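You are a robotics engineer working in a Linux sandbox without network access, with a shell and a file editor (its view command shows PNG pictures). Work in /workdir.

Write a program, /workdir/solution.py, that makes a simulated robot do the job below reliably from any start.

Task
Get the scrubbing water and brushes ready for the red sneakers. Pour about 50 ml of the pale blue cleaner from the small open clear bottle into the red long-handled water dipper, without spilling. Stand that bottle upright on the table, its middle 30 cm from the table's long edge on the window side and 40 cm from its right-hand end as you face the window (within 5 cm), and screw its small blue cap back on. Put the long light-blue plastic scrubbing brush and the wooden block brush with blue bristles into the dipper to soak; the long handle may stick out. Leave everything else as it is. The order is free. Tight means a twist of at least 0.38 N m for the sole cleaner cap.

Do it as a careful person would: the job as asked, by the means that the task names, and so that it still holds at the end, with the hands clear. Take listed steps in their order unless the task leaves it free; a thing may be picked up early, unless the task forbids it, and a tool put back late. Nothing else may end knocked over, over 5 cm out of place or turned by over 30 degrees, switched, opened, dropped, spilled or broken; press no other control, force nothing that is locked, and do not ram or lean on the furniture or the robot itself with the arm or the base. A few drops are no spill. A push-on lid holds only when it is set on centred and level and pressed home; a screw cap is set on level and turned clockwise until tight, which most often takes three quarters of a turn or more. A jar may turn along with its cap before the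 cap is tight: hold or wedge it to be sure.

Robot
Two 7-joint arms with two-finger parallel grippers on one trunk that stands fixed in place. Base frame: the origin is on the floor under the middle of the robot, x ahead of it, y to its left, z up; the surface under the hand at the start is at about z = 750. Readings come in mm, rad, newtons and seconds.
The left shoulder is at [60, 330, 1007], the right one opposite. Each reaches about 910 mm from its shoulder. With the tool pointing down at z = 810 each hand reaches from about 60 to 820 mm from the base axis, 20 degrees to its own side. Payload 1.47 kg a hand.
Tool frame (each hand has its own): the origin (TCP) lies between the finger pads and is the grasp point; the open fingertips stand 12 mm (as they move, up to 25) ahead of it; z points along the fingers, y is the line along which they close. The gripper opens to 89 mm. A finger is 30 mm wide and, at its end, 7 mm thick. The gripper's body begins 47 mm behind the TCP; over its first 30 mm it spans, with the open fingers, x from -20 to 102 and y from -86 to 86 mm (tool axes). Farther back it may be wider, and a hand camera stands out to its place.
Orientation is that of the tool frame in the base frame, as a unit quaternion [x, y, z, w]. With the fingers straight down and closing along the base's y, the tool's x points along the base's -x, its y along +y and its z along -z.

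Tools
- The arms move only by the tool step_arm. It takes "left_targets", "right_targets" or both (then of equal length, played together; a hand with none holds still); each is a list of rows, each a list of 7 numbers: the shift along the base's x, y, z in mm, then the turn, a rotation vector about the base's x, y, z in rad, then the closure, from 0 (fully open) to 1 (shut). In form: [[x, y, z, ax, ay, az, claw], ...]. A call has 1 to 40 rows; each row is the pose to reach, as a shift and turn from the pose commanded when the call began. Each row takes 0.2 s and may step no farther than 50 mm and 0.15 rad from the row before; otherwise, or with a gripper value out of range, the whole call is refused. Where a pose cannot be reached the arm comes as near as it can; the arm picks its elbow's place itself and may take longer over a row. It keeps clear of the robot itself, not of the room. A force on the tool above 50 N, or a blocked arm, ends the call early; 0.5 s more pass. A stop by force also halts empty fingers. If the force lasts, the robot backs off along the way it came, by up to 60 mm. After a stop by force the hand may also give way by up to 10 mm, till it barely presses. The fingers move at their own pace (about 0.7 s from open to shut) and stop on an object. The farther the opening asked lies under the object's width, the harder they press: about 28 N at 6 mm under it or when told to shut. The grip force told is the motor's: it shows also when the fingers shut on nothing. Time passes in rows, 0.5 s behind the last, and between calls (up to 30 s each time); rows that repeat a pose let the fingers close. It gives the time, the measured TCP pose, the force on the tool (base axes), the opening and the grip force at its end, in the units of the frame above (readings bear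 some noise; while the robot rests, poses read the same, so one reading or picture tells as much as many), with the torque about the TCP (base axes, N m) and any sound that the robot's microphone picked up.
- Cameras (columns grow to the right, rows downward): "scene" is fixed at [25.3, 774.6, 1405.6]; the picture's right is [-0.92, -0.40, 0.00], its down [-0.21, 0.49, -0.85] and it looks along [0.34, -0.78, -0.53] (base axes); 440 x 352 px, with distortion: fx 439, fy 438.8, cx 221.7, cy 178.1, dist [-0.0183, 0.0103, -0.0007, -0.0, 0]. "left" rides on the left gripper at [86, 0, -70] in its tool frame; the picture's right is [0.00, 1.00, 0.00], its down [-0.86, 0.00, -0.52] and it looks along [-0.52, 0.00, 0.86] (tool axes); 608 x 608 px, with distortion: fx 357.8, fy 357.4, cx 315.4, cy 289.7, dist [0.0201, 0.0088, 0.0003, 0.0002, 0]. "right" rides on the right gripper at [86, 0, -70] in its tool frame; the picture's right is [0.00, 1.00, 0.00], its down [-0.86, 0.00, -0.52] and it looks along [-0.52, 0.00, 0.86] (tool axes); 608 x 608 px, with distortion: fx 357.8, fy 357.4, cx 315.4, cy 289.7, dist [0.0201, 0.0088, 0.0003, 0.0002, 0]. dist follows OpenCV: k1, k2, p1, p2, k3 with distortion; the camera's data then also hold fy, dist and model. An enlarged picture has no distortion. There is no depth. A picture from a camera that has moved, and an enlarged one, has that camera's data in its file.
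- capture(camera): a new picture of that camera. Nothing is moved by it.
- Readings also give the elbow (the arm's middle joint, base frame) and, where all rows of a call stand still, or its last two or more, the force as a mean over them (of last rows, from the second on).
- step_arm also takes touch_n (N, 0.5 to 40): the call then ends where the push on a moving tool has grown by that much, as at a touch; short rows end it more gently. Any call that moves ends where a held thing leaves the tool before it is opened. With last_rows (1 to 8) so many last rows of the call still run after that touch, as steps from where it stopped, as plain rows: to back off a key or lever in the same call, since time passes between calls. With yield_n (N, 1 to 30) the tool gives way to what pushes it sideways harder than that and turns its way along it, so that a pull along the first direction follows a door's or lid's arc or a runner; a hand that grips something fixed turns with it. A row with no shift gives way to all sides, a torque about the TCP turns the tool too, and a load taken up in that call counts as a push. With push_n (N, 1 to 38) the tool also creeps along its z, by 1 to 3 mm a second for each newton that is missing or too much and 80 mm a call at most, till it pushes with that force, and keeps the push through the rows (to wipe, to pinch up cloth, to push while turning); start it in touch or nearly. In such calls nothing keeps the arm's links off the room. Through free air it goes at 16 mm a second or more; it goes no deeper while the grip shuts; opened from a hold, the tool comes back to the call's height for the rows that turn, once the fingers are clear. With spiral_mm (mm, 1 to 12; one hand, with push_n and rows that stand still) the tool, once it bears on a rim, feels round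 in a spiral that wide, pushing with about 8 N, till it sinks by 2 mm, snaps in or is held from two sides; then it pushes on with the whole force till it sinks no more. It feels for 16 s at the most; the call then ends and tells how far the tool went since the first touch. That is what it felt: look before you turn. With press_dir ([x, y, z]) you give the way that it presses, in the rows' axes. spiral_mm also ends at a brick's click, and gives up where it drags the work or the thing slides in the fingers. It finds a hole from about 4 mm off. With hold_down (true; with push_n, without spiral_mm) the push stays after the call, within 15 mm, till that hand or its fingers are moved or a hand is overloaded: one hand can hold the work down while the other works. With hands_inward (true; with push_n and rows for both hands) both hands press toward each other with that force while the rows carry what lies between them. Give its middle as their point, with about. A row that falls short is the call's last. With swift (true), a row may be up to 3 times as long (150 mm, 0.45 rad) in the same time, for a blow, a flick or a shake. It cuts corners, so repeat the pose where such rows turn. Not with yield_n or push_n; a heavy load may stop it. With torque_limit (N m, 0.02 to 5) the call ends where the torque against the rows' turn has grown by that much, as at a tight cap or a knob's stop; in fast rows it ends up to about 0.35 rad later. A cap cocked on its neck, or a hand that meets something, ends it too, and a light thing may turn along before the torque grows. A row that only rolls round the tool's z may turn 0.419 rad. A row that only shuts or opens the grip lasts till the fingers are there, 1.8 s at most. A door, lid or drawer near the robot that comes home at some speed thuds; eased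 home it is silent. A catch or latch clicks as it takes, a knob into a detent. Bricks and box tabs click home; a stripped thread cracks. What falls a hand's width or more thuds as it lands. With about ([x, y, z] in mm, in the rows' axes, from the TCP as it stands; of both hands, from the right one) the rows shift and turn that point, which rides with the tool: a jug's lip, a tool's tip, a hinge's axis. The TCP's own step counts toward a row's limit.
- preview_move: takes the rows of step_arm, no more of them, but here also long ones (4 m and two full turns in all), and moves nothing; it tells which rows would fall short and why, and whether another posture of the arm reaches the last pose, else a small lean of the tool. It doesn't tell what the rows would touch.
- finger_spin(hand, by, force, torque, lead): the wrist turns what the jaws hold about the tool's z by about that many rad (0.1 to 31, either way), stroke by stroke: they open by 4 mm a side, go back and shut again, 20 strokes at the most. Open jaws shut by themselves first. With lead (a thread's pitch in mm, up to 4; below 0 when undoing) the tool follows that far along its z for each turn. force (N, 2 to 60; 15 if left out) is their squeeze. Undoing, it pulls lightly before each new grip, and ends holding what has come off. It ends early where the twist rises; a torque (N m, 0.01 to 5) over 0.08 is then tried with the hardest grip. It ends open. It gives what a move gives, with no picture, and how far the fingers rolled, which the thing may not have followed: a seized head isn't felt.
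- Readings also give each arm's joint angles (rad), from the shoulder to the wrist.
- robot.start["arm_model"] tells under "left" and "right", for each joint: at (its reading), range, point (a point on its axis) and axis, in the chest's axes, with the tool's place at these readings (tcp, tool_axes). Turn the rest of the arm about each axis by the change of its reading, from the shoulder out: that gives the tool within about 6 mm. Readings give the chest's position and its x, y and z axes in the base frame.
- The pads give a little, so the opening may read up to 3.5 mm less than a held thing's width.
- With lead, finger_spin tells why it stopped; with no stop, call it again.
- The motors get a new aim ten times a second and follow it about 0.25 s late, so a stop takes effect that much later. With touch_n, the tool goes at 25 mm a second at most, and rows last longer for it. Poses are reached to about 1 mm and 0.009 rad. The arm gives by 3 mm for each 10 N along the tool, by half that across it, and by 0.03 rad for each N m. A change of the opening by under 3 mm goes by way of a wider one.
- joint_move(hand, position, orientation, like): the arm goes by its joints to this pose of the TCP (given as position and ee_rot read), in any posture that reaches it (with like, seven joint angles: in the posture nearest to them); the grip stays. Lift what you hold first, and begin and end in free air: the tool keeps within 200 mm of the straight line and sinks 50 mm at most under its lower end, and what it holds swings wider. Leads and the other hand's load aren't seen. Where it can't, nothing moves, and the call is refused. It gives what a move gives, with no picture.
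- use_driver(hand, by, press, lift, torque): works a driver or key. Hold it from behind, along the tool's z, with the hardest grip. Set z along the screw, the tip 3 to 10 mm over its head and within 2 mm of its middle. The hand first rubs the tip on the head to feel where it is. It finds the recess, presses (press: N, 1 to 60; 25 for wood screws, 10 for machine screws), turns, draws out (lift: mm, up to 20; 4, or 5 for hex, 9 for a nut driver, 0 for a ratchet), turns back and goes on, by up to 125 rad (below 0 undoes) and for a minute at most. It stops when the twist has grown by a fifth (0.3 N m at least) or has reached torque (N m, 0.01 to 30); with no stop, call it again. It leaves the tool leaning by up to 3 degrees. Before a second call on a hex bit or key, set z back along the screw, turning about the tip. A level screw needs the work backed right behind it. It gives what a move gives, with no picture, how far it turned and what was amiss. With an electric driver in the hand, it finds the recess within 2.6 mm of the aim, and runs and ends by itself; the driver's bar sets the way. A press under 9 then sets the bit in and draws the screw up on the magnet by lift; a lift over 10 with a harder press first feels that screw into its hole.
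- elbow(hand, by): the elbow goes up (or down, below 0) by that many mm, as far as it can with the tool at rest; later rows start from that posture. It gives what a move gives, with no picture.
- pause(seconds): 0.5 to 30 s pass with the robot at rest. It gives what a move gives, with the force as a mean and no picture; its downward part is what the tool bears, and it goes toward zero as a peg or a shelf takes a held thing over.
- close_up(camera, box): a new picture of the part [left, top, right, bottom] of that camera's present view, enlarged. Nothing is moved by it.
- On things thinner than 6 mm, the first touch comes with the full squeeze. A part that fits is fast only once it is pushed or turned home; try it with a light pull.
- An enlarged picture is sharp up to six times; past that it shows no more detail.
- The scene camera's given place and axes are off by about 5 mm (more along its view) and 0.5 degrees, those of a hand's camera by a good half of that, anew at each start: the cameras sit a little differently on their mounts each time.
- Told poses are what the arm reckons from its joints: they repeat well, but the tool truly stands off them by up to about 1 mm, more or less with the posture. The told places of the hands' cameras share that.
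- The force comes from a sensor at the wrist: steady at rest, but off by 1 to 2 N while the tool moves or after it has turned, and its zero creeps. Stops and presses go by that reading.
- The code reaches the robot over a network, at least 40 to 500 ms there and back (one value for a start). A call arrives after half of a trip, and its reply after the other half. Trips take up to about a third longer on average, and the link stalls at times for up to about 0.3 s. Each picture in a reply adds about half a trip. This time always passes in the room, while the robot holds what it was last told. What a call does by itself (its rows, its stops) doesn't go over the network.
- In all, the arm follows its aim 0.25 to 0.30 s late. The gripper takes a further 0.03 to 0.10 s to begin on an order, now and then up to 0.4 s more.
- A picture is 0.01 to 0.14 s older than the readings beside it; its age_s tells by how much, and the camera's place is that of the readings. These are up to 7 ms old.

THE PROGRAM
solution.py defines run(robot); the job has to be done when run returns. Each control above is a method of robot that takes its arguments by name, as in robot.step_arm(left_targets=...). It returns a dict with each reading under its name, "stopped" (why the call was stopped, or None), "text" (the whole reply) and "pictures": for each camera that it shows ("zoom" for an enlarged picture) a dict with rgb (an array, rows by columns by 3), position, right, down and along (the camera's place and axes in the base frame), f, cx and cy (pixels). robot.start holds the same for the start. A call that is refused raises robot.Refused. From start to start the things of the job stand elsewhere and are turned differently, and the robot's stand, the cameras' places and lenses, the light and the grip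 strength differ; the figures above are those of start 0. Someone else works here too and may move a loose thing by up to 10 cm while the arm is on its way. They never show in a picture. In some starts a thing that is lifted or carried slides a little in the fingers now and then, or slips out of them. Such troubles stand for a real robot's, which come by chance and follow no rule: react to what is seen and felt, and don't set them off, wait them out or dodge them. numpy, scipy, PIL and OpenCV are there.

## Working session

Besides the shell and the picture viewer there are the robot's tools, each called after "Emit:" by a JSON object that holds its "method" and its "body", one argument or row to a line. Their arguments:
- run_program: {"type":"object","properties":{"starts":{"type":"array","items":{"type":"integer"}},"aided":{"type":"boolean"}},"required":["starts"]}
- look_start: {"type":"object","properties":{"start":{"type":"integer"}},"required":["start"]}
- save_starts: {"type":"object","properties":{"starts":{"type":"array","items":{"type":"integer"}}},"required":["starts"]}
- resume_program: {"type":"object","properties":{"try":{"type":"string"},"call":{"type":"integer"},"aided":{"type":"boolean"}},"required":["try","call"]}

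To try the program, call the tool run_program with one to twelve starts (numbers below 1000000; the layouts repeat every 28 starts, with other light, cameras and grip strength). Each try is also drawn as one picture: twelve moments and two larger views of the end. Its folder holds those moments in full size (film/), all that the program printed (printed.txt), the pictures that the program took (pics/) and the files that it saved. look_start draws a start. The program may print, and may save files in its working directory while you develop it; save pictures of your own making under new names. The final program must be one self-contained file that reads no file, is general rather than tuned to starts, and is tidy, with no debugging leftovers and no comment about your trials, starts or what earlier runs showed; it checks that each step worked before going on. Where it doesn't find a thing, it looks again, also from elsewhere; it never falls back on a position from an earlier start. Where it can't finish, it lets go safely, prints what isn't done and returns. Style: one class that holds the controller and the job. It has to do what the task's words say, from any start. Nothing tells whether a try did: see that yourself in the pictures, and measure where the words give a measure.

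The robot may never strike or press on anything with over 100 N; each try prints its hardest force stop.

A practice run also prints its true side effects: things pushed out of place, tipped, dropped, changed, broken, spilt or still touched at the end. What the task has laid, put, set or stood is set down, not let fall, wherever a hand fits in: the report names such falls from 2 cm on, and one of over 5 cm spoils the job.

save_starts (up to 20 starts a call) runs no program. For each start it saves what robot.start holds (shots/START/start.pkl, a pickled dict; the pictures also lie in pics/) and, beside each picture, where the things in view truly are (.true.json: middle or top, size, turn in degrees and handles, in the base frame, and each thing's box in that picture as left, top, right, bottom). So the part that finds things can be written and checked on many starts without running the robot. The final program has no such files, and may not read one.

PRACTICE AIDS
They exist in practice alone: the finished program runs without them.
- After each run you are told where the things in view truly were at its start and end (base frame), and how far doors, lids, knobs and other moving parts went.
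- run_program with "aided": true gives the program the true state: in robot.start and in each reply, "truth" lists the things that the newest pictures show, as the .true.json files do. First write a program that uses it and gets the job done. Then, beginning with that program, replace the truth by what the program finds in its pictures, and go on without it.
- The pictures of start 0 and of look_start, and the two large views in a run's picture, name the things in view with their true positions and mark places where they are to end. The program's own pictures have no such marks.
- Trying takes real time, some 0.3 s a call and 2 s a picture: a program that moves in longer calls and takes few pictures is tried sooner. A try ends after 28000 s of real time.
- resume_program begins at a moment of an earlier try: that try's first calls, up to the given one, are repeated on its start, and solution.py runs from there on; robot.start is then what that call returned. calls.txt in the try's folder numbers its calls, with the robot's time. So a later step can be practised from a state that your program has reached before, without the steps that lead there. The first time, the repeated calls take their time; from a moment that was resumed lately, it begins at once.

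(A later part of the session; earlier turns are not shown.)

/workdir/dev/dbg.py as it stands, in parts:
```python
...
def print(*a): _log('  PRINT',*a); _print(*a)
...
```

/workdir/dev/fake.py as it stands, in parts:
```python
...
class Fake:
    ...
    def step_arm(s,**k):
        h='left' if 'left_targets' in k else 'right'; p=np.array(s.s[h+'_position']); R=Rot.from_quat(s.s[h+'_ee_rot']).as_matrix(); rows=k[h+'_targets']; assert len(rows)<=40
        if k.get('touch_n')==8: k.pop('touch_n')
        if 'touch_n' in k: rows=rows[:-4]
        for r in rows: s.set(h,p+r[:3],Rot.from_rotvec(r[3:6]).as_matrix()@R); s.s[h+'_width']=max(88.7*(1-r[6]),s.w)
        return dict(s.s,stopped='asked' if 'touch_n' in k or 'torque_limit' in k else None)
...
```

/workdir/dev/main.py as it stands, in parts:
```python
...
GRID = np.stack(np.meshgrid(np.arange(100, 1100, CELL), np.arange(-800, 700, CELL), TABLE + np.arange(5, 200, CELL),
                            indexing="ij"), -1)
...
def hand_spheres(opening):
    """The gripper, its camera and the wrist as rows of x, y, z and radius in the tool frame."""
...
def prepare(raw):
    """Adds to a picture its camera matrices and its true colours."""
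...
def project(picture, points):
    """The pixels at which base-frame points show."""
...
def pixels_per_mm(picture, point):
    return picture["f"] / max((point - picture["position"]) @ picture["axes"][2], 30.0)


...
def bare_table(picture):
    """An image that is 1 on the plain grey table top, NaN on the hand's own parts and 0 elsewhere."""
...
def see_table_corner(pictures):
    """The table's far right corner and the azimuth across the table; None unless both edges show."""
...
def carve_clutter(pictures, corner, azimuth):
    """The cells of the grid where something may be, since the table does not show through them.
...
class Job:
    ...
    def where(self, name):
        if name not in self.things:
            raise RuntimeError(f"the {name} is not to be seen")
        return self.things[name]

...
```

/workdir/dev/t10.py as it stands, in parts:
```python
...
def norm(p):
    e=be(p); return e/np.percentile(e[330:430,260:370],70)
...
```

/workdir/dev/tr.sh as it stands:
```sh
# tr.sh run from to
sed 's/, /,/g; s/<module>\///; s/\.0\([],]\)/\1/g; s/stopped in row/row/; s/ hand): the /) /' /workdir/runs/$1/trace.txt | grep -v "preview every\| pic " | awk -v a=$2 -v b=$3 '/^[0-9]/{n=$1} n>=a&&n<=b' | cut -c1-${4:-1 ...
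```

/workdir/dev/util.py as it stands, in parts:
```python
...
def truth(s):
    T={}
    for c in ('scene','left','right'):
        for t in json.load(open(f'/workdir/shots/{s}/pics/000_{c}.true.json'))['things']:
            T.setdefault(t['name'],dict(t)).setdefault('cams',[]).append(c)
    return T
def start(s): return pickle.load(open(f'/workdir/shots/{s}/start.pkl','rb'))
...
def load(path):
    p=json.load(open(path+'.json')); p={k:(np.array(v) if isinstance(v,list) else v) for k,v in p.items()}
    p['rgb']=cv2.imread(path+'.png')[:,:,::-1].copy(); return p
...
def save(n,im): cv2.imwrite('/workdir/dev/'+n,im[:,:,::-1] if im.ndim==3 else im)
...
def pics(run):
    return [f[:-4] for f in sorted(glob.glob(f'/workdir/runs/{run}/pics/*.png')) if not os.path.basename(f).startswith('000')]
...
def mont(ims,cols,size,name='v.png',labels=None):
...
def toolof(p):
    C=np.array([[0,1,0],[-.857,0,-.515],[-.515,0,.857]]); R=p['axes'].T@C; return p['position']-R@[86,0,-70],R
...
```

Emit:
{"method": "run_program", "body": {
  "starts": [148,143]
}}

```text
start 148: the program ran to its end; ended at 271 s after 157 calls; force stops 0; side effects: none; picture: runs/034_start148/film.png
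truly, at the start (base frame, mm): sole cleaner bottle middle [541.0, -196.0, 808.0], turned 49.0 degrees; red water dipper middle [318.0, -91.0, 812.0], turned -125.0 degrees; right table top top [556.0, -430.0, 750.0], turned -90.0 degrees; blue scrubbing brush middle [339.0, 147.0, 765.0], turned -111.0 degrees; blue-bristled block brush middle [245.0, 70.0, 771.0], turned -90.0 degrees; soap pump middle [449.0, 52.0, 912.0], slid to -0.0 (shut 0.0, open 10.0); pump top middle [448.0, 56.0, 823.0], turned -90.0 degrees; white spray cap middle [539.0, 18.0, 867.0], turned -102.0 degrees; white cleaner spray button middle [542.0, 61.0, 856.0], slid to -0.0 (shut 0.0, open 4.0); clear spray cap middle [542.0, 61.0, 848.0], turned -90.0 degrees; soap pump bottle middle [448.0, 56.0, 813.0], turned -90.0 degrees; waterproofing spray can middle [539.0, 18.0, 805.0], turned -102.0 degrees; white cleaner spray middle [542.0, 61.0, 798.0], turned -90.0 degrees; right red sneaker middle [485.0, 303.0, 801.0], turned -41.0 degrees; phone middle [346.0, -402.0, 755.0], turned -95.0 degrees; sole cleaner cap middle [470.0, -280.0, 757.0], turned -90.0 degrees
truly, at the end (base frame, mm): sole cleaner bottle middle [600.0, -268.0, 808.0], turned 15.0 degrees; red water dipper middle [318.0, -91.0, 812.0], turned -125.0 degrees; right table top top [556.0, -430.0, 750.0], turned -90.0 degrees; blue scrubbing brush middle [320.0, -6.0, 872.0], turned 112.0 degrees; blue-bristled block brush middle [369.0, -23.0, 819.0], turned 135.0 degrees; soap pump middle [449.0, 52.0, 912.0], slid to -0.0 (shut 0.0, open 10.0); pump top middle [448.0, 56.0, 823.0], turned -90.0 degrees; glass jar middle [615.0, -465.0, 836.0], turned -90.0 degrees; sole cleaner cap middle [600.0, -268.0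, 862.0], turned -174.0 degrees; small spray bottle trigger middle [789.0, -571.0, 930.0], turned to -0.0 degrees (shut 0.0, open 20.0); white spray cap middle [539.0, 18.0, 867.0], turned -102.0 degrees; soap pump bottle middle [448.0, 56.0, 813.0], turned -90.0 degrees; white cleaner spray button middle [542.0, 61.0, 856.0], slid to -0.0 (shut 0.0, open 4.0); clear spray cap middle [542.0, 61.0, 848.0], turned -90.0 degrees; waterproofing spray can middle [539.0, 18.0, 805.0], turned -102.0 degrees; white cleaner spray middle [542.0, 61.0, 798.0], turned -90.0 degrees
truly, parts that move: soap pump slides from 0 (shut) to 10 (open) mm: -0 at the start, -0 to -0 on the way, -0 at the end; white cleaner spray button slides from 0 (shut) to 4 (open) mm: -0 at the start, -0 to -0 on the way, -0 at the end; small spray bottle trigger turns from 0 (shut) to 20 (open) degrees: -0 at the start, -0 to -0 on the way, -0 at the end
Poured about 50 ml of the cleaner.
The cap is tight after 354 degrees.
The block brush is in the dipper.
The long brush is in the dipper.
The job is done.

start 143: the program ran to its end; ended at 278 s after 160 calls; force stops 0; side effects: none; picture: runs/034_start143/film.png
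truly, at the start (base frame, mm): sole cleaner bottle middle [570.0, -102.0, 808.0], turned 153.0 degrees; red water dipper middle [318.0, 9.0, 812.0], turned -125.0 degrees; right table top top [556.0, -330.0, 750.0], turned -90.0 degrees; blue scrubbing brush middle [339.0, 247.0, 765.0], turned -111.0 degrees; blue-bristled block brush middle [245.0, 170.0, 771.0], turned -90.0 degrees; soap pump middle [449.0, 152.0, 912.0], slid to -0.0 (shut 0.0, open 10.0); pump top middle [448.0, 156.0, 823.0], turned -90.0 degrees; sole cleaner cap middle [470.0, -180.0, 757.0], turned -90.0 degrees; glass jar middle [615.0, -365.0, 836.0], turned -90.0 degrees; white spray cap middle [539.0, 118.0, 867.0], turned -102.0 degrees; phone middle [346.0, -302.0, 755.0], turned -95.0 degrees; white cleaner spray button middle [542.0, 161.0, 856.0], slid to -0.0 (shut 0.0, open 4.0); clear spray cap middle [542.0, 161.0, 848.0], turned -90.0 degrees; soap pump bottle middle [448.0, 156.0, 813.0], turned -90.0 degrees; waterproofing spray can middle [539.0, 118.0, 805.0], turned -102.0 degrees; white cleaner spray middle [542.0, 161.0, 798.0], turned -90.0 degrees
truly, at the end (base frame, mm): sole cleaner bottle middle [608.0, -173.0, 808.0], turned 125.0 degrees; red water dipper middle [319.0, 9.0, 812.0], turned -125.0 degrees; right table top top [556.0, -330.0, 750.0], turned -90.0 degrees; blue scrubbing brush middle [314.0, 84.0, 872.0], turned 128.0 degrees; blue-bristled block brush middle [367.0, 79.0, 820.0], turned 147.0 degrees; soap pump middle [449.0, 152.0, 912.0], slid to -0.0 (shut 0.0, open 10.0); pump top middle [448.0, 156.0, 823.0], turned -90.0 degrees; glass jar middle [615.0, -365.0, 836.0], turned -90.0 degrees; small spray bottle trigger middle [789.0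, -471.0, 930.0], turned to -0.0 degrees (shut 0.0, open 20.0); sole cleaner cap middle [608.0, -173.0, 862.0], turned -180.0 degrees; white spray cap middle [539.0, 118.0, 867.0], turned -102.0 degrees; soap pump bottle middle [448.0, 156.0, 813.0], turned -90.0 degrees; white cleaner spray button middle [542.0, 161.0, 856.0], slid to -0.0 (shut 0.0, open 4.0); clear spray cap middle [542.0, 161.0, 848.0], turned -90.0 degrees; waterproofing spray can middle [539.0, 118.0, 805.0], turned -102.0 degrees; white cleaner spray middle [542.0, 161.0, 798.0], turned -90.0 degrees
truly, parts that move: soap pump slides from 0 (shut) to 10 (open) mm: -0 at the start, -0 to -0 on the way, -0 at the end; white cleaner spray button slides from 0 (shut) to 4 (open) mm: -0 at the start, -0 to -0 on the way, -0 at the end; small spray bottle trigger turns from 0 (shut) to 20 (open) degrees: -0 at the start, -0 to -0 on the way, -0 at the end
Poured about 49 ml of the cleaner.
The cap is tight after 353 degrees.
The block brush is in the dipper.
The long brush is in the dipper.
The job is done.
```

```bash
cd /workdir/dev; sh tr.sh 034_start148 66 80 260; cat > ../solution.py <<'E'
def run(robot):
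    print(robot.start['text'])
    robot.capture(camera='scene'); robot.capture(camera='left'); robot.capture(camera='right')
    robot.close_up(camera='scene', box=[60,90,260,250])
E
```

```text
66 114.3 close_bottle/centre_on_bottle/move r [603.5,-268.2,932.9] F [-0.1,-0.2,-0.2] T [0.03,0.05,0.04] w 29.2 27.8 q [0.4,0.3,-0.4,1.8,0.1,1.1,0.5]  
     still_there ('bottle',True,{'at': [604.2,-272.5,750],'foot': [603.9,-272.4,749.2],'share': 1.0}) (0.6s)
     centre_on_bottle {'at': [601.4,-271,750]} (1.2s)
     see_slide ('cap',[-1,-0.1,-1.1,-0.4,0.2],0.97) (0.0s)
69 116.7 close_bottle/seat_cap/move r [599.9,-271.3,897.4] F [0.1,0,-0.3] T [0,0.08,0.04] w 29.2 27.6 q [0.4,0.3,-0.3,1.8,0.1,1,0.5]  
70 117.5 close_bottle/seat_cap/move r [601.6,-270.2,893] F [0,0.1,-0.3] T [-0.01,0.06,0.03] w 29.2 28.2 q [0.4,0.3,-0.3,1.8,0.1,1,0.5]  
71 120.0 close_bottle/seat_cap/move r [601.1,-270.9,881.4] F [0.3,-0.1,0.3] T [0.01,0,0] w 29.2 27.9 q [0.4,0.4,-0.3,1.9,0.1,1,0.5] STOP row 10 (right) force on the tool changed by as much as was asked; the commanded pose now  
     see_slide ('cap',[-1.1,-0.3,-1.7,0.2,0.1],0.92) (0.1s)
     rate_routes ([5.8,11.3,21.1,22],[0.3,0.3,0.6,1.8,1.4,0.1,1.5]) (0.1s)
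73 124.1 hold_bottle/choose/swing_to l [547.4,-169.5,1059.9] F [-0.4,0,-0.8] T [-0.12,-0.07,0.04] w 88.8 0.1 q [0.3,0.3,0.6,1.8,1.4,0.1,1.5]  
     choose [-62] (0.2s)
75 125.2 close_bottle/hold_bottle/grip l [547.6,-169.4,1059.6] F [-0.4,0.2,-0.9] T [-0.16,-0.07,0.01] w 72.0 0.1 q [0.3,0.3,0.6,1.8,1.4,0.1,1.5]  
76 127.0 close_bottle/hold_bottle/move l [547,-170.5,879.4] F [-1.7,-1.1,0.7] T [0.01,-0.15,0.09] w 71.6 0.0 q [0.5,0.6,0.3,1.7,2.4,0.3,0.4]  
77 129.2 close_bottle/hold_bottle/move l [593.9,-255.2,828.5] F [-0.4,0.7,-0.8] T [-0.18,-0.07,-0.01] w 72.0 0.1 q [0.6,1,0.3,1.2,2.2,0.1,0.6]  
78 130.5 close_bottle/hold_bottle/move l [597.9,-264.2,823.7] F [-0.3,0.7,-1] T [-0.2,-0.07,-0.03] w 72.0 0.0 q [0.6,1,0.4,1.1,2.2,0.1,0.6]  
79 132.3 hold_bottle/take/grip l [598.2,-263.7,823.9] F [0.5,-0.2,-1] T [-0.16,-0.04,0.03] w 43.6 28.3 q [0.6,1,0.4,1.1,2.2,0.1,0.6]  
80 136.7 screw_cap/twist_cap/move r [601.6,-270.3,880.4] F [-2.3,0,4.1] T [-0.01,0.11,0] w 29.2 28.2 q [0.6,0.4,-0.5,1.9,0.2,1,1.8]  
```

Emit:
{"method": "resume_program", "body": {
  "try": "033_start148",
  "call": 74
}}

```text
start 148: the program ran to its end; ended at 125 s after 4 calls; force stops 1, the hardest at 50 N; side effects: sole cleaner/cap is still touched; picture: runs/035_start148/film.png
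truly, at the start (base frame, mm): sole cleaner bottle middle [541.0, -196.0, 808.0], turned 49.0 degrees; red water dipper middle [318.0, -91.0, 812.0], turned -125.0 degrees; right table top top [556.0, -430.0, 750.0], turned -90.0 degrees; blue scrubbing brush middle [339.0, 147.0, 765.0], turned -111.0 degrees; blue-bristled block brush middle [245.0, 70.0, 771.0], turned -90.0 degrees; soap pump middle [449.0, 52.0, 912.0], slid to -0.0 (shut 0.0, open 10.0); pump top middle [448.0, 56.0, 823.0], turned -90.0 degrees; white spray cap middle [539.0, 18.0, 867.0], turned -102.0 degrees; white cleaner spray button middle [542.0, 61.0, 856.0], slid to -0.0 (shut 0.0, open 4.0); clear spray cap middle [542.0, 61.0, 848.0], turned -90.0 degrees; soap pump bottle middle [448.0, 56.0, 813.0], turned -90.0 degrees; waterproofing spray can middle [539.0, 18.0, 805.0], turned -102.0 degrees; white cleaner spray middle [542.0, 61.0, 798.0], turned -90.0 degrees; right red sneaker middle [485.0, 303.0, 801.0], turned -41.0 degrees; phone middle [346.0, -402.0, 755.0], turned -95.0 degrees; sole cleaner cap middle [470.0, -280.0, 757.0], turned -90.0 degrees
truly, at the end (base frame, mm): sole cleaner bottle middle [605.0, -268.0, 808.0], turned 21.0 degrees; red water dipper middle [318.0, -91.0, 812.0], turned -125.0 degrees; right table top top [556.0, -430.0, 750.0], turned -90.0 degrees; blue scrubbing brush middle [339.0, 147.0, 765.0], turned -111.0 degrees; blue-bristled block brush middle [245.0, 70.0, 771.0], turned -90.0 degrees; sole cleaner cap middle [605.0, -268.0, 866.0], turned -177.0 degrees; white spray cap middle [539.0, 18.0, 867.0], turned -102.0 degrees; waterproofing spray can middle [539.0, 18.0, 805.0], turned -102.0 degrees; glass jar middle [615.0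, -465.0, 836.0], turned -90.0 degrees; left red sneaker middle [704.0, -44.0, 834.0], turned 5.0 degrees; white cleaner spray button middle [542.0, 61.0, 856.0], slid to -0.0 (shut 0.0, open 4.0); clear spray cap middle [542.0, 61.0, 848.0], turned -90.0 degrees; soap pump middle [449.0, 52.0, 912.0], slid to -0.0 (shut 0.0, open 10.0); white cleaner spray middle [542.0, 61.0, 798.0], turned -90.0 degrees; pump top middle [448.0, 56.0, 823.0], turned -90.0 degrees; soap pump bottle middle [448.0, 56.0, 813.0], turned -90.0 degrees
truly, parts that move: soap pump slides from 0 (shut) to 10 (open) mm: -0 at the start, -0 to -0 on the way, -0 at the end; white cleaner spray button slides from 0 (shut) to 4 (open) mm: -0 at the start, -0 to -0 on the way, -0 at the end; small spray bottle trigger turns from 0 (shut) to 20 (open) degrees: -0 at the start, -0 to -0 on the way, -0 at the end
t: 124.9
left_position: [548.8, -166.7, 880.6]
left_ee_rot: [0.438, 0.732, -0.266, 0.449]
left_ft_force: [-0.5, 0.1, -0.4]
left_ft_torque: [-0.1, -0.06, 0.01]
left_width: 72.0
left_finger_force: 0.0
left_joint angles: [0.485, 0.592, 0.335, 1.737, 2.395, 0.269, 0.417]
left_elbow: [233.0, 219.1, 1223.2]
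right_position: [604.5, -268.5, 884.9]
right_ee_rot: [0.975, -0.222, 0.0, 0.002]
right_ft_force: [0.0, 0.2, -0.5]
right_ft_torque: [-0.01, 0.02, 0.0]
right_width: 29.6
right_finger_force: 27.9
right_joint angles: [0.428, 0.361, -0.351, 1.841, 0.145, 0.965, 0.461]
right_elbow: [204.0, -284.1, 1264.2]
left joints allow a turn about the tool's z of: [5.061, -3.665]
chest position: [-0.0, 0.1, 1007.0]
chest axes: [[1.0, 0.0, 0.0], [0.0, 1.0, 0.0], [0.0, 0.0, 1.0]]
stops so far: 1, the hardest at 50 N
stopped in row 5 (left hand): the force on the tool passed its limit at 50 N (the readings are from after the stop); the commanded pose is now the measured one
```

```bash
cd /workdir/runs/035_start148; ls pics; python3 -c "
from PIL import Image
import glob
fs=sorted(glob.glob('pics/*.png'))[-3:]
print(fs)
ims=[Image.open(f).convert('RGB') for f in fs]
ims=[i.resize((int(i.width*600/i.height),600)) for i in ims]
W=Image.new('RGB',(sum(i.width for i in ims),600));x=0
for i in ims: W.paste(i,(x,0));x+=i.width
W.save('/workdir/dev/v.png')"
```

```text
094_scene.json
094_scene.png
095_left.json
095_left.png
096_right.json
096_right.png
097_zoom.json
097_zoom.png
['pics/095_left.png', 'pics/096_right.png', 'pics/097_zoom.png']
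```

View /workdir/dev/v.png

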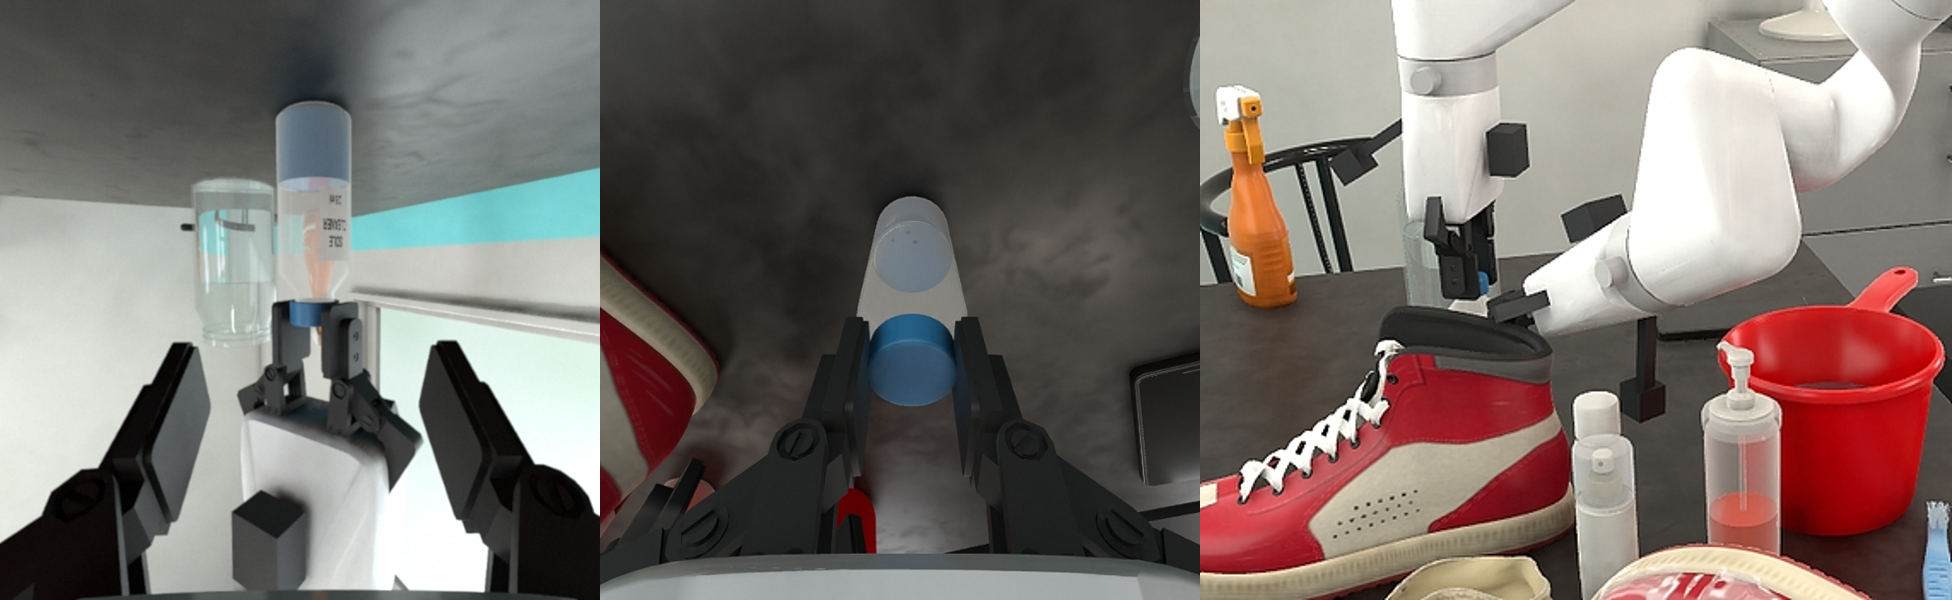

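Emit:
{"method": "save_starts", "body": {
  "starts": [148]
}}

```text
shots/148: start.pkl, pics/000_scene.true.json, pics/000_right.true.json, pics/000_left.true.json
```

```bash
cd /workdir; cat dev/c4.py; cat dev/util.py | head -60; cat dev/t8.py
```

```text
from util import *
import re,ast
import sys
for r in runs(sys.argv[1]):
    S=[];Lv=[]
    for l in open(f'/workdir/runs/{r}/trace.txt'):
        if "see_slide ('bottle'" in l: S.append(ast.literal_eval(l[l.index('('):l.rindex(' (')])[1])
        if 'see_level' in l and 'None' not in l: Lv.append(float(l.split()[1])); S.append(None)
    print(r[4:].ljust(9),Lv,' '.join('|' if s is None else '%.1f'%s[4] for s in S))
import json, pickle, numpy as np, glob, os
def truth(s):
    T={}
    for c in ('scene','left','right'):
        for t in json.load(open(f'/workdir/shots/{s}/pics/000_{c}.true.json'))['things']:
            T.setdefault(t['name'],dict(t)).setdefault('cams',[]).append(c)
    return T
def start(s): return pickle.load(open(f'/workdir/shots/{s}/start.pkl','rb'))
import cv2
def load(path):
    p=json.load(open(path+'.json')); p={k:(np.array(v) if isinstance(v,list) else v) for k,v in p.items()}
    p['rgb']=cv2.imread(path+'.png')[:,:,::-1].copy(); return p
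def KD(p): return np.array([[p['f'],0,p['cx']],[0,p.get('fy',p['f']),p['cy']],[0,0,1.]]),np.array(p.get('dist',np.zeros(5)),float)
def proj(p,X):
    X=np.atleast_2d(np.asarray(X,float)); R=np.array([p['right'],p['down'],p['along']]); c=(X-p['position'])@R.T
    K,D=KD(p); return cv2.projectPoints(c,np.zeros(3),np.zeros(3),K,D)[0][:,0]
def rays(p,uv):
    K,D=KD(p); n=cv2.undistortPoints(np.asarray(uv,float).reshape(-1,1,2),K,D)[:,0]
    R=np.array([p['right'],p['down'],p['along']]); d=np.c_[n,np.ones(len(n))]@R; return d/np.linalg.norm(d,axis=1)[:,None]
def onz(p,uv,z):
    d=rays(p,uv); return p['position']+d*((z-p['position'][2])/d[:,2])[:,None]
def plane_view(p,o,ex,ey,xr,yr,res):
    xs=np.arange(*xr,res); ys=np.arange(*yr,res)[::-1]
    G=np.asarray(o,float)+xs[None,:,None]*np.asarray(ex,float)+ys[:,None,None]*np.asarray(ey,float)
    uv=proj(p,G.reshape(-1,3)).reshape(len(ys),len(xs),2).astype(np.float32)
    return cv2.remap(p['rgb'],uv[...,0],uv[...,1],cv2.INTER_CUBIC),xs,ys
def grid(im,xs,ys,step=10):
    im=im.copy(); o=im.copy()
    for v in np.arange(np.ceil(xs[0]/step)*step,xs[-1],step):
        i=int(np.argmin(abs(xs-v))); cv2.line(o,(i,0),(i,len(ys)),(255,255,0),1); cv2.putText(im,'%d'%v,(i+1,10),0,0.33,(255,255,0),1);cv2.putText(o,'%d'%v,(i+1,10),0,0.33,(255,255,0),1)
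    for v in np.arange(np.ceil(ys[-1]/step)*step,ys[0],step):
        i=int(np.argmin(abs(ys-v))); cv2.line(o,(0,i),(len(xs),i),(255,255,0),1); cv2.putText(im,'%d'%v,(0,i-1),0,0.33,(255,255,0),1);cv2.putText(o,'%d'%v,(0,i-1),0,0.33,(255,255,0),1)
    return cv2.addWeighted(im,0.75,o,0.25,0)
def save(n,im): cv2.imwrite('/workdir/dev/'+n,im[:,:,::-1] if im.ndim==3 else im)
def hcat(ims):
    h=max(i.shape[0] for i in ims); return np.hstack([np.pad(i,((0,h-i.shape[0]),(0,0),(0,0))) for i in ims])
def vcat(ims):
    w=max(i.shape[1] for i in ims); return np.vstack([np.pad(i,((0,0),(0,w-i.shape[1]),(0,0))) for i in ims])
def pics(run):
    return [f[:-4] for f in sorted(glob.glob(f'/workdir/runs/{run}/pics/*.png')) if not os.path.basename(f).startswith('000')]
def runs(prefix): return sorted((os.path.basename(d) for d in glob.glob(f'/workdir/runs/{prefix}*')),key=lambda r:(r[:3],int(r.split('start')[1])))
def mont(ims,cols,size,name='v.png',labels=None):
    out=[]
    for i,im in enumerate(ims):
        if im.ndim==2: im=np.dstack([im]*3)
        im=np.clip(im,0,255).astype(np.uint8); s=size/max(im.shape[:2]); im=cv2.resize(im,None,fx=s,fy=s,interpolation=cv2.INTER_AREA if s<1 else cv2.INTER_CUBIC)
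        c=np.zeros((size,size,3),np.uint8); c[:im.shape[0],:im.shape[1]]=im[:size,:size]
        if labels: cv2.putText(c,labels[i],(3,12),0,0.42,(255,255,0),1)
        out.append(c)
    while len(out)%cols: out.append(np.zeros_like(out[0]))
    save(name,np.vstack([np.hstack(out[i:i+cols]) for i in range(0,len(out),cols)]))
def toolof(p):
    C=np.array([[0,1,0],[-.857,0,-.515],[-.515,0,.857]]); R=p['axes'].T@C; return p['position']-R@[86,0,-70],R
OFF={}
for ks,o in (((0,9,18),(0,0)),((1,14,16,17,19,20,24,26,27),(-50,0)),((2,4,5),(0,50)),((3,10,13,21),(-50,50)),((6,7,8,11,15,23),(-50,-50)),((12,22),(0,-50)),((25,),(50,0))):
    for k in ks: OFF[k]=np.array(o)
def off(r): return OFF[int(r.split('start')[1])%28]
def named(r,key):
    P=pics(r); return [P[int(l.split()[2])] for l in open(f'/workdir/runs/{r}/trace.txt') if ' pic ' in l and key in l]
import sys; from util import *; import main as M
ims=[];lab=[]
for r in runs(sys.argv[1]):
    p=M.prepare(load(named(r,'look_into_dipper')[-1])); c=np.r_[np.array([408,17])+off(r),820]
    u,v=M.project(p,c).astype(int); ims.append(p['rgb'][max(v-120,0):v+120,max(u-120,0):u+120]); lab.append(r)
mont(ims,4,330,labels=lab)
```

```bash
cd /workdir/dev; cat > t20.py <<'E'
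import sys; from util import *; import main as M
T=truth(148); print({k:v for k,v in T['left red sneaker'].items() if k not in('box','cams')})
r='033_start148'
P=[M.prepare(load(f)) for f in pics(r)[:6]]
for p in P:
    pos,R=toolof(p); s=M.hand_spheres(88.7); s[:,:3]=pos+s[:,:3]@R.T; p['hand']=s; p['bare']=M.bare_table(p)
corner=M.see_table_corner(P); print(corner)
cl=M.carve_clutter(P,*corner)
h=np.where(cl,M.GRID[...,2]-750,0).max(2)
np.set_printoptions(linewidth=250)
ix=slice(40,62); iy=slice(62,84)
print('    ',M.GRID[ix,0,0,0].astype(int))
for j in range(iy.stop-1,iy.start,-1): print('%4d'%M.GRID[0,j,0,1],h[ix,j].astype(int))
# draw the hand's spheres on survey pictures
from scipy.spatial.transform import Rotation
R=Rotation.from_quat([0.438, 0.732, -0.266, 0.449]).as_matrix(); pos=np.array([548.8,-166.7,880.6])
s=M.hand_spheres(72); s[:,:3]=pos+s[:,:3]@R.T
print(np.round(s[-9:]),np.round(s[10:25][-5:]))
ims=[]
for p in P:
    im=p['rgb'].copy()
    for q in s:
        if q[3]<12: cv2.circle(im,M.project(p,q[:3]).astype(int),int(q[3]*M.pixels_per_mm(p,q[:3])),(0,255,0),1)
    ims.append(im)
mont(ims,3,608)
E
python3 t20.py
```

```text
Traceback (most recent call last):
  File "/workdir/dev/t20.py", line 2, in <module>
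    T=truth(148); print({k:v for k,v in T['left red sneaker'].items() if k not in('box','cams')})
                                        ~^^^^^^^^^^^^^^^^^^^^
KeyError: 'left red sneaker'
```

View /workdir/dev/v.png

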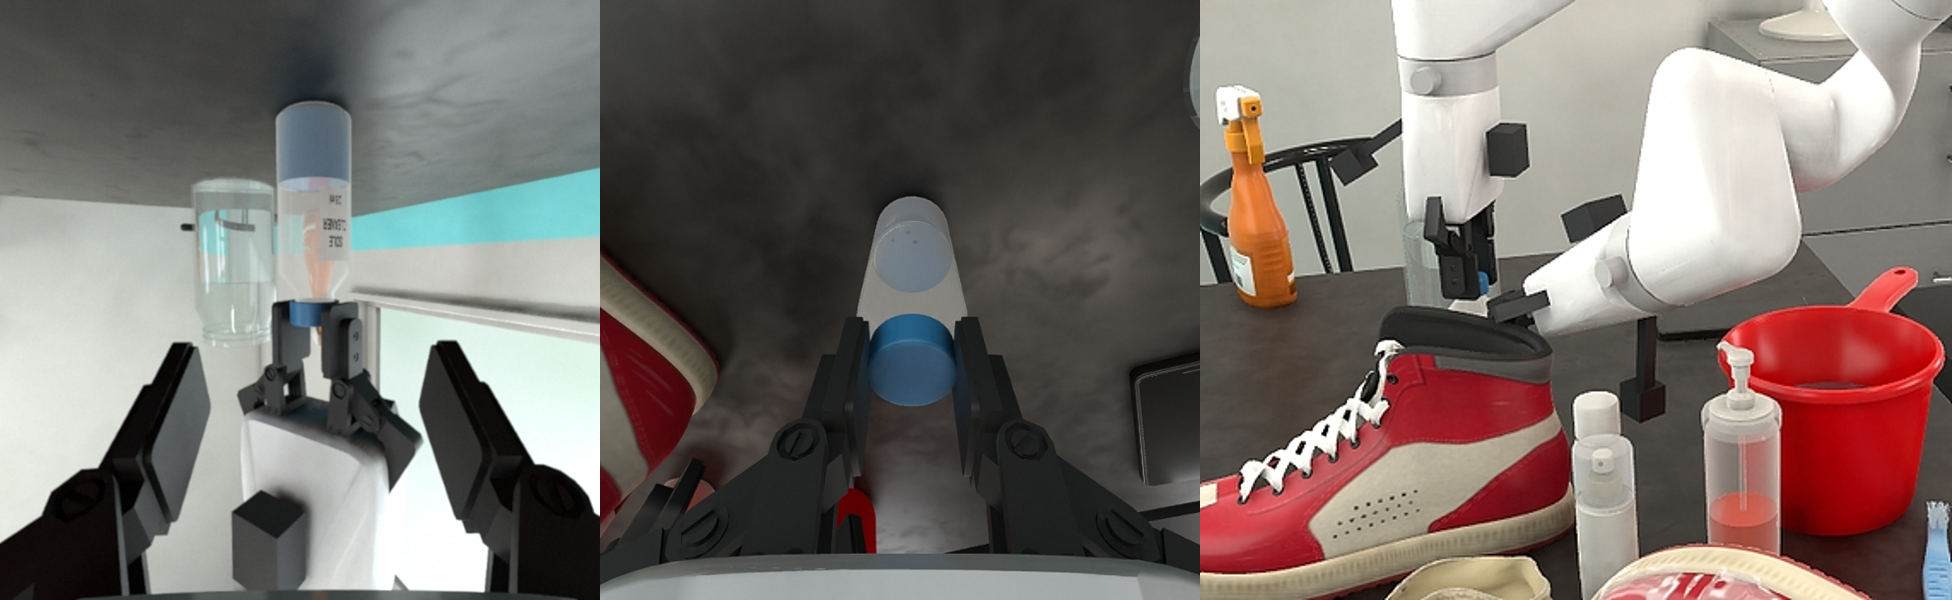

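```bash
cd /workdir/dev; grep -l "left red sneaker" ../shots/*/pics/*.true.json | head -3; python3 - <<'E'
import glob,json
for f in glob.glob('/workdir/shots/*/pics/*.true.json'):
    T={t['name']:t for t in json.load(open(f))['things']}
    if 'left red sneaker' in T: print(f,{k:v for k,v in T['left red sneaker'].items() if k!='box'})
E
grep -h "TRUE left red" ../runs/*/trace.txt | head; sed -i '2d' t20.py; python3 t20.py
```

```text
../shots/540/pics/000_left.true.json
../shots/540/pics/000_right.true.json
../shots/540/pics/000_scene.true.json
/workdir/shots/8/pics/000_scene.true.json {'name': 'left red sneaker', 'centre': [704.0, -44.0, 834.0], 'size': [306.0, 112.0, 167.0], 'yaw': 5.0, 'tilt': 0, 'foot_top_z': [750.0, 917.0]}
/workdir/shots/8/pics/000_right.true.json {'name': 'left red sneaker', 'centre': [704.0, -44.0, 834.0], 'size': [306.0, 112.0, 167.0], 'yaw': 5.0, 'tilt': 0, 'foot_top_z': [750.0, 917.0]}
/workdir/shots/8/pics/000_left.true.json {'name': 'left red sneaker', 'centre': [704.0, -44.0, 834.0], 'size': [306.0, 112.0, 167.0], 'yaw': 5.0, 'tilt': 0, 'foot_top_z': [750.0, 917.0]}
/workdir/shots/540/pics/000_scene.true.json {'name': 'left red sneaker', 'centre': [704.0, -44.0, 834.0], 'size': [306.0, 112.0, 167.0], 'yaw': 5.0, 'tilt': 0, 'foot_top_z': [750.0, 917.0]}
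/workdir/shots/540/pics/000_right.true.json {'name': 'left red sneaker', 'centre': [704.0, -44.0, 834.0], 'size': [306.0, 112.0, 167.0], 'yaw': 5.0, 'tilt': 0, 'foot_top_z': [750.0, 917.0]}
/workdir/shots/540/pics/000_left.true.json {'name': 'left red sneaker', 'centre': [704.0, -44.0, 834.0], 'size': [306.0, 112.0, 167.0], 'yaw': 5.0, 'tilt': 0, 'foot_top_z': [750.0, 917.0]}
/workdir/shots/7/pics/000_scene.true.json {'name': 'left red sneaker', 'centre': [704.0, -44.0, 834.0], 'size': [306.0, 112.0, 167.0], 'yaw': 5.0, 'tilt': 0, 'foot_top_z': [750.0, 917.0]}
/workdir/shots/7/pics/000_right.true.json {'name': 'left red sneaker', 'centre': [704.0, -44.0, 834.0], 'size': [306.0, 112.0, 167.0], 'yaw': 5.0, 'tilt': 0, 'foot_top_z': [750.0, 917.0]}
/workdir/shots/7/pics/000_left.true.json {'name': 'left red sneaker', 'centre': [704.0, -44.0, 834.0], 'size': [306.0, 112.0, 167.0], 'yaw': 5.0, 'tilt': 0, 'foot_top_z': [750.0, 917.0]}
(array([ 906.56157635, -665.29411765,  750.        ]), np.float64(0.0))
     [500 510 520 530 540 550 560 570 580 590 600 610 620 630 640 650 660 670 680 690 700 710]
  30 [105 165 165 195 195 195 195 195   0   0   0   0   0   0   0   0   0   0   0   0   0   0]
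  20 [ 35  65 155 185 195 195 195 195   0   0  15  35   0   0   0   0   0   0   0  15   5   5]
  10 [ 25  35 125 165 155 175 195 195  25  25  75 145 145 105  95  95  95  95  95  95  85  75]
   0 [  0   0  95 115 155 185 195 195 115 115 115 135 135 135 125 125 125 125 115  85  75  75]
 -10 [  0   0   0   0  85 185 195 195 105 105 115 175 175 175 175 165 165 155 115 105 105 105]
 -20 [  0   0   0   0  65 125 195 195 125 145 155 185 185 185 185 185 185 165 145 135 135 145]
 -30 [  0   0   0   0   0 125 185 195 165 165 175 195 195 195 195 195 195 175 175 175 175 175]
 -40 [  0   0   0   0   0  35 165 195 195 195 195 195 195 195 195 195 195 185 175 175 165 165]
 -50 [  0   0   0   0   0  85 135 175 195 195 195 195 195 195 195 195 195 175 155 145 145 145]
 -60 [  0   0   0   0   0  65 115 145 175 195 195 195 195 195 195 195 195 175 145 155 145 145]
 -70 [  0   0   0   0   0   0  95 125 155 165 175 185 185 185 195 195 185 175 145 115 105 105]
 -80 [  0   0   0   0   0   0  45  95 135 145 155 165 165 165 185 185 185 165 165 115  95  85]
 -90 [  0   0   0   0   0   0   0  35  55 125 135 145 145 145 155 165 165 155 135 115  85  85]
-100 [  0   0   0   0   0   0   0   0   0 105 115 125 125 135 135 145 145 145 135 115  15   5]
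-110 [0 0 0 0 0 0 0 0 0 0 0 0 0 0 0 0 0 0 0 0 0 0]
-120 [0 0 0 0 0 0 0 0 0 0 0 0 0 0 0 0 0 0 0 0 0 0]
-130 [0 0 0 0 0 0 0 0 0 0 0 0 0 0 0 0 0 0 0 0 0 0]
-140 [0 0 0 0 0 0 0 0 0 0 0 0 0 0 0 0 0 0 0 0 0 0]
-150 [0 0 0 0 0 0 0 0 0 0 0 0 0 0 0 0 0 0 0 0 0 0]
-160 [0 0 0 0 0 0 0 0 0 0 0 0 0 0 0 0 0 0 0 0 0 0]
-170 [0 0 0 0 0 0 0 0 0 0 0 0 0 0 0 0 0 0 0 0 0 0]
[[ 587. -153.  867.    6.]
 [ 581. -142.  873.    6.]
 [ 576. -132.  879.    6.]
 [ 580. -125.  900.    9.]
 [ 577. -119.  888.    9.]
 [ 584. -108.  899.   10.]
 [ 589.  -93.  904.    9.]
 [ 524.  -82.  925.   32.]
 [ 502.  -60.  940.   37.]] [[ 494. -164.  887.    9.]
 [ 480. -164.  898.   10.]
 [ 465. -160.  904.    9.]
 [ 491. -100.  925.   32.]
 [ 485.  -70.  940.   37.]]
```

```bash
cd /workdir/dev; cat > ../solution.py <<'E'
import numpy as np
from scipy.spatial.transform import Rotation
def run(robot):
    c=1-72/88.7
    def show(o,z=None):
        F,T=np.array(o['left_ft_force']),np.array(o['left_ft_torque'])
        s=''
        if z is not None:
            f,t=F-z[0],T-z[1]
            if np.linalg.norm(f)>3:
                r=np.cross(f,t*1000)/(f@f); R=Rotation.from_quat(o['left_ee_rot']).as_matrix()
                s=' line %s dir %s tool %s %s'%(np.round(r+o['left_position']),np.round(f/np.linalg.norm(f),2),np.round(R.T@r),np.round(R.T@f/np.linalg.norm(f),2))
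        print(o['left_position'],F,T,(o['stopped'] or '')[:30],s); return F,T
    o=robot.step_arm(left_targets=[[0,0,6,0,0,0,c]]*3); z=show(o)
    o=robot.step_arm(left_targets=[[0,0,-i,0,0,0,c] for i in range(1,30)],touch_n=8); show(o,z)
    for k in range(3):
        o=robot.step_arm(left_targets=[[0,0,-1.5,0,0,0,c]]*3); show(o,z)
E
```

```text
(no output)
```

Emit:
{"method": "resume_program", "body": {
  "try": "033_start148",
  "call": 74
}}

```text
start 148: the program ran to its end; ended at 134 s after 5 calls; force stops 1, the hardest at 50 N; side effects: sole cleaner/cap is still touched; sneaker left is still touched; picture: runs/037_start148/film.png
truly, at the start (base frame, mm): sole cleaner bottle middle [541.0, -196.0, 808.0], turned 49.0 degrees; red water dipper middle [318.0, -91.0, 812.0], turned -125.0 degrees; right table top top [556.0, -430.0, 750.0], turned -90.0 degrees; blue scrubbing brush middle [339.0, 147.0, 765.0], turned -111.0 degrees; blue-bristled block brush middle [245.0, 70.0, 771.0], turned -90.0 degrees; soap pump middle [449.0, 52.0, 912.0], slid to -0.0 (shut 0.0, open 10.0); pump top middle [448.0, 56.0, 823.0], turned -90.0 degrees; white spray cap middle [539.0, 18.0, 867.0], turned -102.0 degrees; white cleaner spray button middle [542.0, 61.0, 856.0], slid to -0.0 (shut 0.0, open 4.0); clear spray cap middle [542.0, 61.0, 848.0], turned -90.0 degrees; soap pump bottle middle [448.0, 56.0, 813.0], turned -90.0 degrees; waterproofing spray can middle [539.0, 18.0, 805.0], turned -102.0 degrees; white cleaner spray middle [542.0, 61.0, 798.0], turned -90.0 degrees; right red sneaker middle [485.0, 303.0, 801.0], turned -41.0 degrees; phone middle [346.0, -402.0, 755.0], turned -95.0 degrees; sole cleaner cap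 middle [470.0, -280.0, 757.0], turned -90.0 degrees
truly, at the end (base frame, mm): sole cleaner bottle middle [605.0, -268.0, 808.0], turned 21.0 degrees; red water dipper middle [318.0, -91.0, 812.0], turned -125.0 degrees; right table top top [556.0, -430.0, 750.0], turned -90.0 degrees; blue scrubbing brush middle [339.0, 147.0, 765.0], turned -111.0 degrees; blue-bristled block brush middle [245.0, 70.0, 771.0], turned -90.0 degrees; sole cleaner cap middle [605.0, -268.0, 866.0], turned -177.0 degrees; white spray cap middle [539.0, 18.0, 867.0], turned -102.0 degrees; waterproofing spray can middle [539.0, 18.0, 805.0], turned -102.0 degrees; glass jar middle [615.0, -465.0, 836.0], turned -90.0 degrees; left red sneaker middle [704.0, -44.0, 834.0], turned 5.0 degrees; white cleaner spray button middle [542.0, 61.0, 856.0], slid to -0.0 (shut 0.0, open 4.0); clear spray cap middle [542.0, 61.0, 848.0], turned -90.0 degrees; soap pump middle [449.0, 52.0, 912.0], slid to -0.0 (shut 0.0, open 10.0); white cleaner spray middle [542.0, 61.0, 798.0], turned -90.0 degrees; pump top middle [448.0, 56.0, 823.0], turned -90.0 degrees; soap pump bottle middle [448.0, 56.0, 813.0], turned -90.0 degrees
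truly, parts that move: soap pump slides from 0 (shut) to 10 (open) mm: -0 at the start, -0 to -0 on the way, -0 at the end; white cleaner spray button slides from 0 (shut) to 4 (open) mm: -0 at the start, -0 to -0 on the way, -0 at the end
[548.7, -166.6, 886.8] [-0.4  0.4 -1.1] [-0.18 -0.09  0.  ]  
[549.3, -167.7, 879.4] [-0.8 -0.6  1.1] [ 0.1  -0.05  0.05] stopped in row 16 (left hand): 
[549.1, -167.8, 879.7] [-1.8  0.1  3.3] [ 0.25 -0.16  0.12]   line [562. -72. 890.] dir [-0.3  -0.06  0.95] tool [ 27.  57. -75.] [-0.81 -0.29 -0.51]
[549.2, -167.8, 879.4] [-1.8  0.1  4.1] [ 0.3  -0.22  0.13]   line [571. -76. 891.] dir [-0.26 -0.06  0.96] tool [ 23.  63. -68.] [-0.82 -0.24 -0.51]
[549.4, -168.0, 878.9] [-2.5  1.   6.6] [ 0.5 -0.3  0.2]   line [577. -80. 879.] dir [-0.26  0.07  0.96] tool [ 30.  66. -57.] [-0.77 -0.18 -0.61]
```

```bash
cd /workdir/dev; sed -n 15,110p ../runs/033_start143/calls.txt | awk '{printf "%s:%s:%s ", $1,$2,substr($4,1,4)}'; cat > t21.py <<'E'
import sys; from util import *; import main as M
r=sys.argv[1]; a,b=int(sys.argv[2]),int(sys.argv[3])
F=pics(r)[a:b]; ims=[];lab=[]
for i,f in enumerate(F):
    p=M.prepare(load(f)); pos,R=toolof(p); ims.append(p['rgb']); lab.append('%d %s %s'%(a+i,os.path.basename(f)[4],np.round(pos).astype(int)))
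mont(ims,int(sys.argv[4]),int(sys.argv[5]),labels=lab)
E
python3 t21.py 033_start143 8 44 9 215
```

```text
15:29.7:capt 16:35.5:join 17:35.6:prev 18:37.1:step 19:37.2:capt 20:38.6:step 21:38.7:capt 22:41.1:step 23:42.9:step 24:42.9:capt 25:47.9:step 26:48.0:capt 27:49.2:prev 28:50.6:step 29:50.7:capt 30:53.2:step 31:53.2:capt 32:60.5:step 33:61.3:step 34:62.7:step 35:65.5:step 36:66.5:step 37:67.5:step 38:68.6:step 39:70.2:step 40:72.0:step 41:73.6:step 42:74.6:step 43:76.7:join 44:79.2:join 45:79.2:capt 46:85.0:join 47:85.1:capt 48:88.4:join 49:88.5:capt 50:92.5:join 51:92.6:capt 52:98.1:join 53:98.2:capt 54:101.4:join 55:101.5:capt 56:105.2:join 57:105.3:capt 58:111.0:join 59:111.1:prev 60:112.5:step 61:112.5:capt 62:113.9:step 63:114.0:capt 64:116.3:step 65:118.0:step 66:118.1:capt 67:122.9:step 68:123.0:capt 69:124.2:prev 70:125.8:step 71:125.9:capt 72:128.4:step 73:128.5:capt 74:134.0:step 75:134.1:capt 76:135.4:step 77:136.8:step 78:136.9:capt 79:139.2:step 80:140.9:step 81:140.9:capt 82:146.6:step 83:147.4:step 84:148.4:step 85:149.8:step 86:152.0:join 87:154.8:join 88:154.9:capt 89:160.2:join 90:160.3:capt 91:163.6:join 92:163.7:capt 93:167.5:join 94:167.6:capt 95:173.1:join 96:173.1:capt 97:176.5:join 98:176.6:capt 99:180.2:join 100:180.2:capt 101:185.8:join 102:185.9:prev 103:187.4:step 104:187.5:capt 105:188.8:step 106:188.9:capt 107:191.1:step 108:192.8:step 109:192.9:capt 110:197.6:step 
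```

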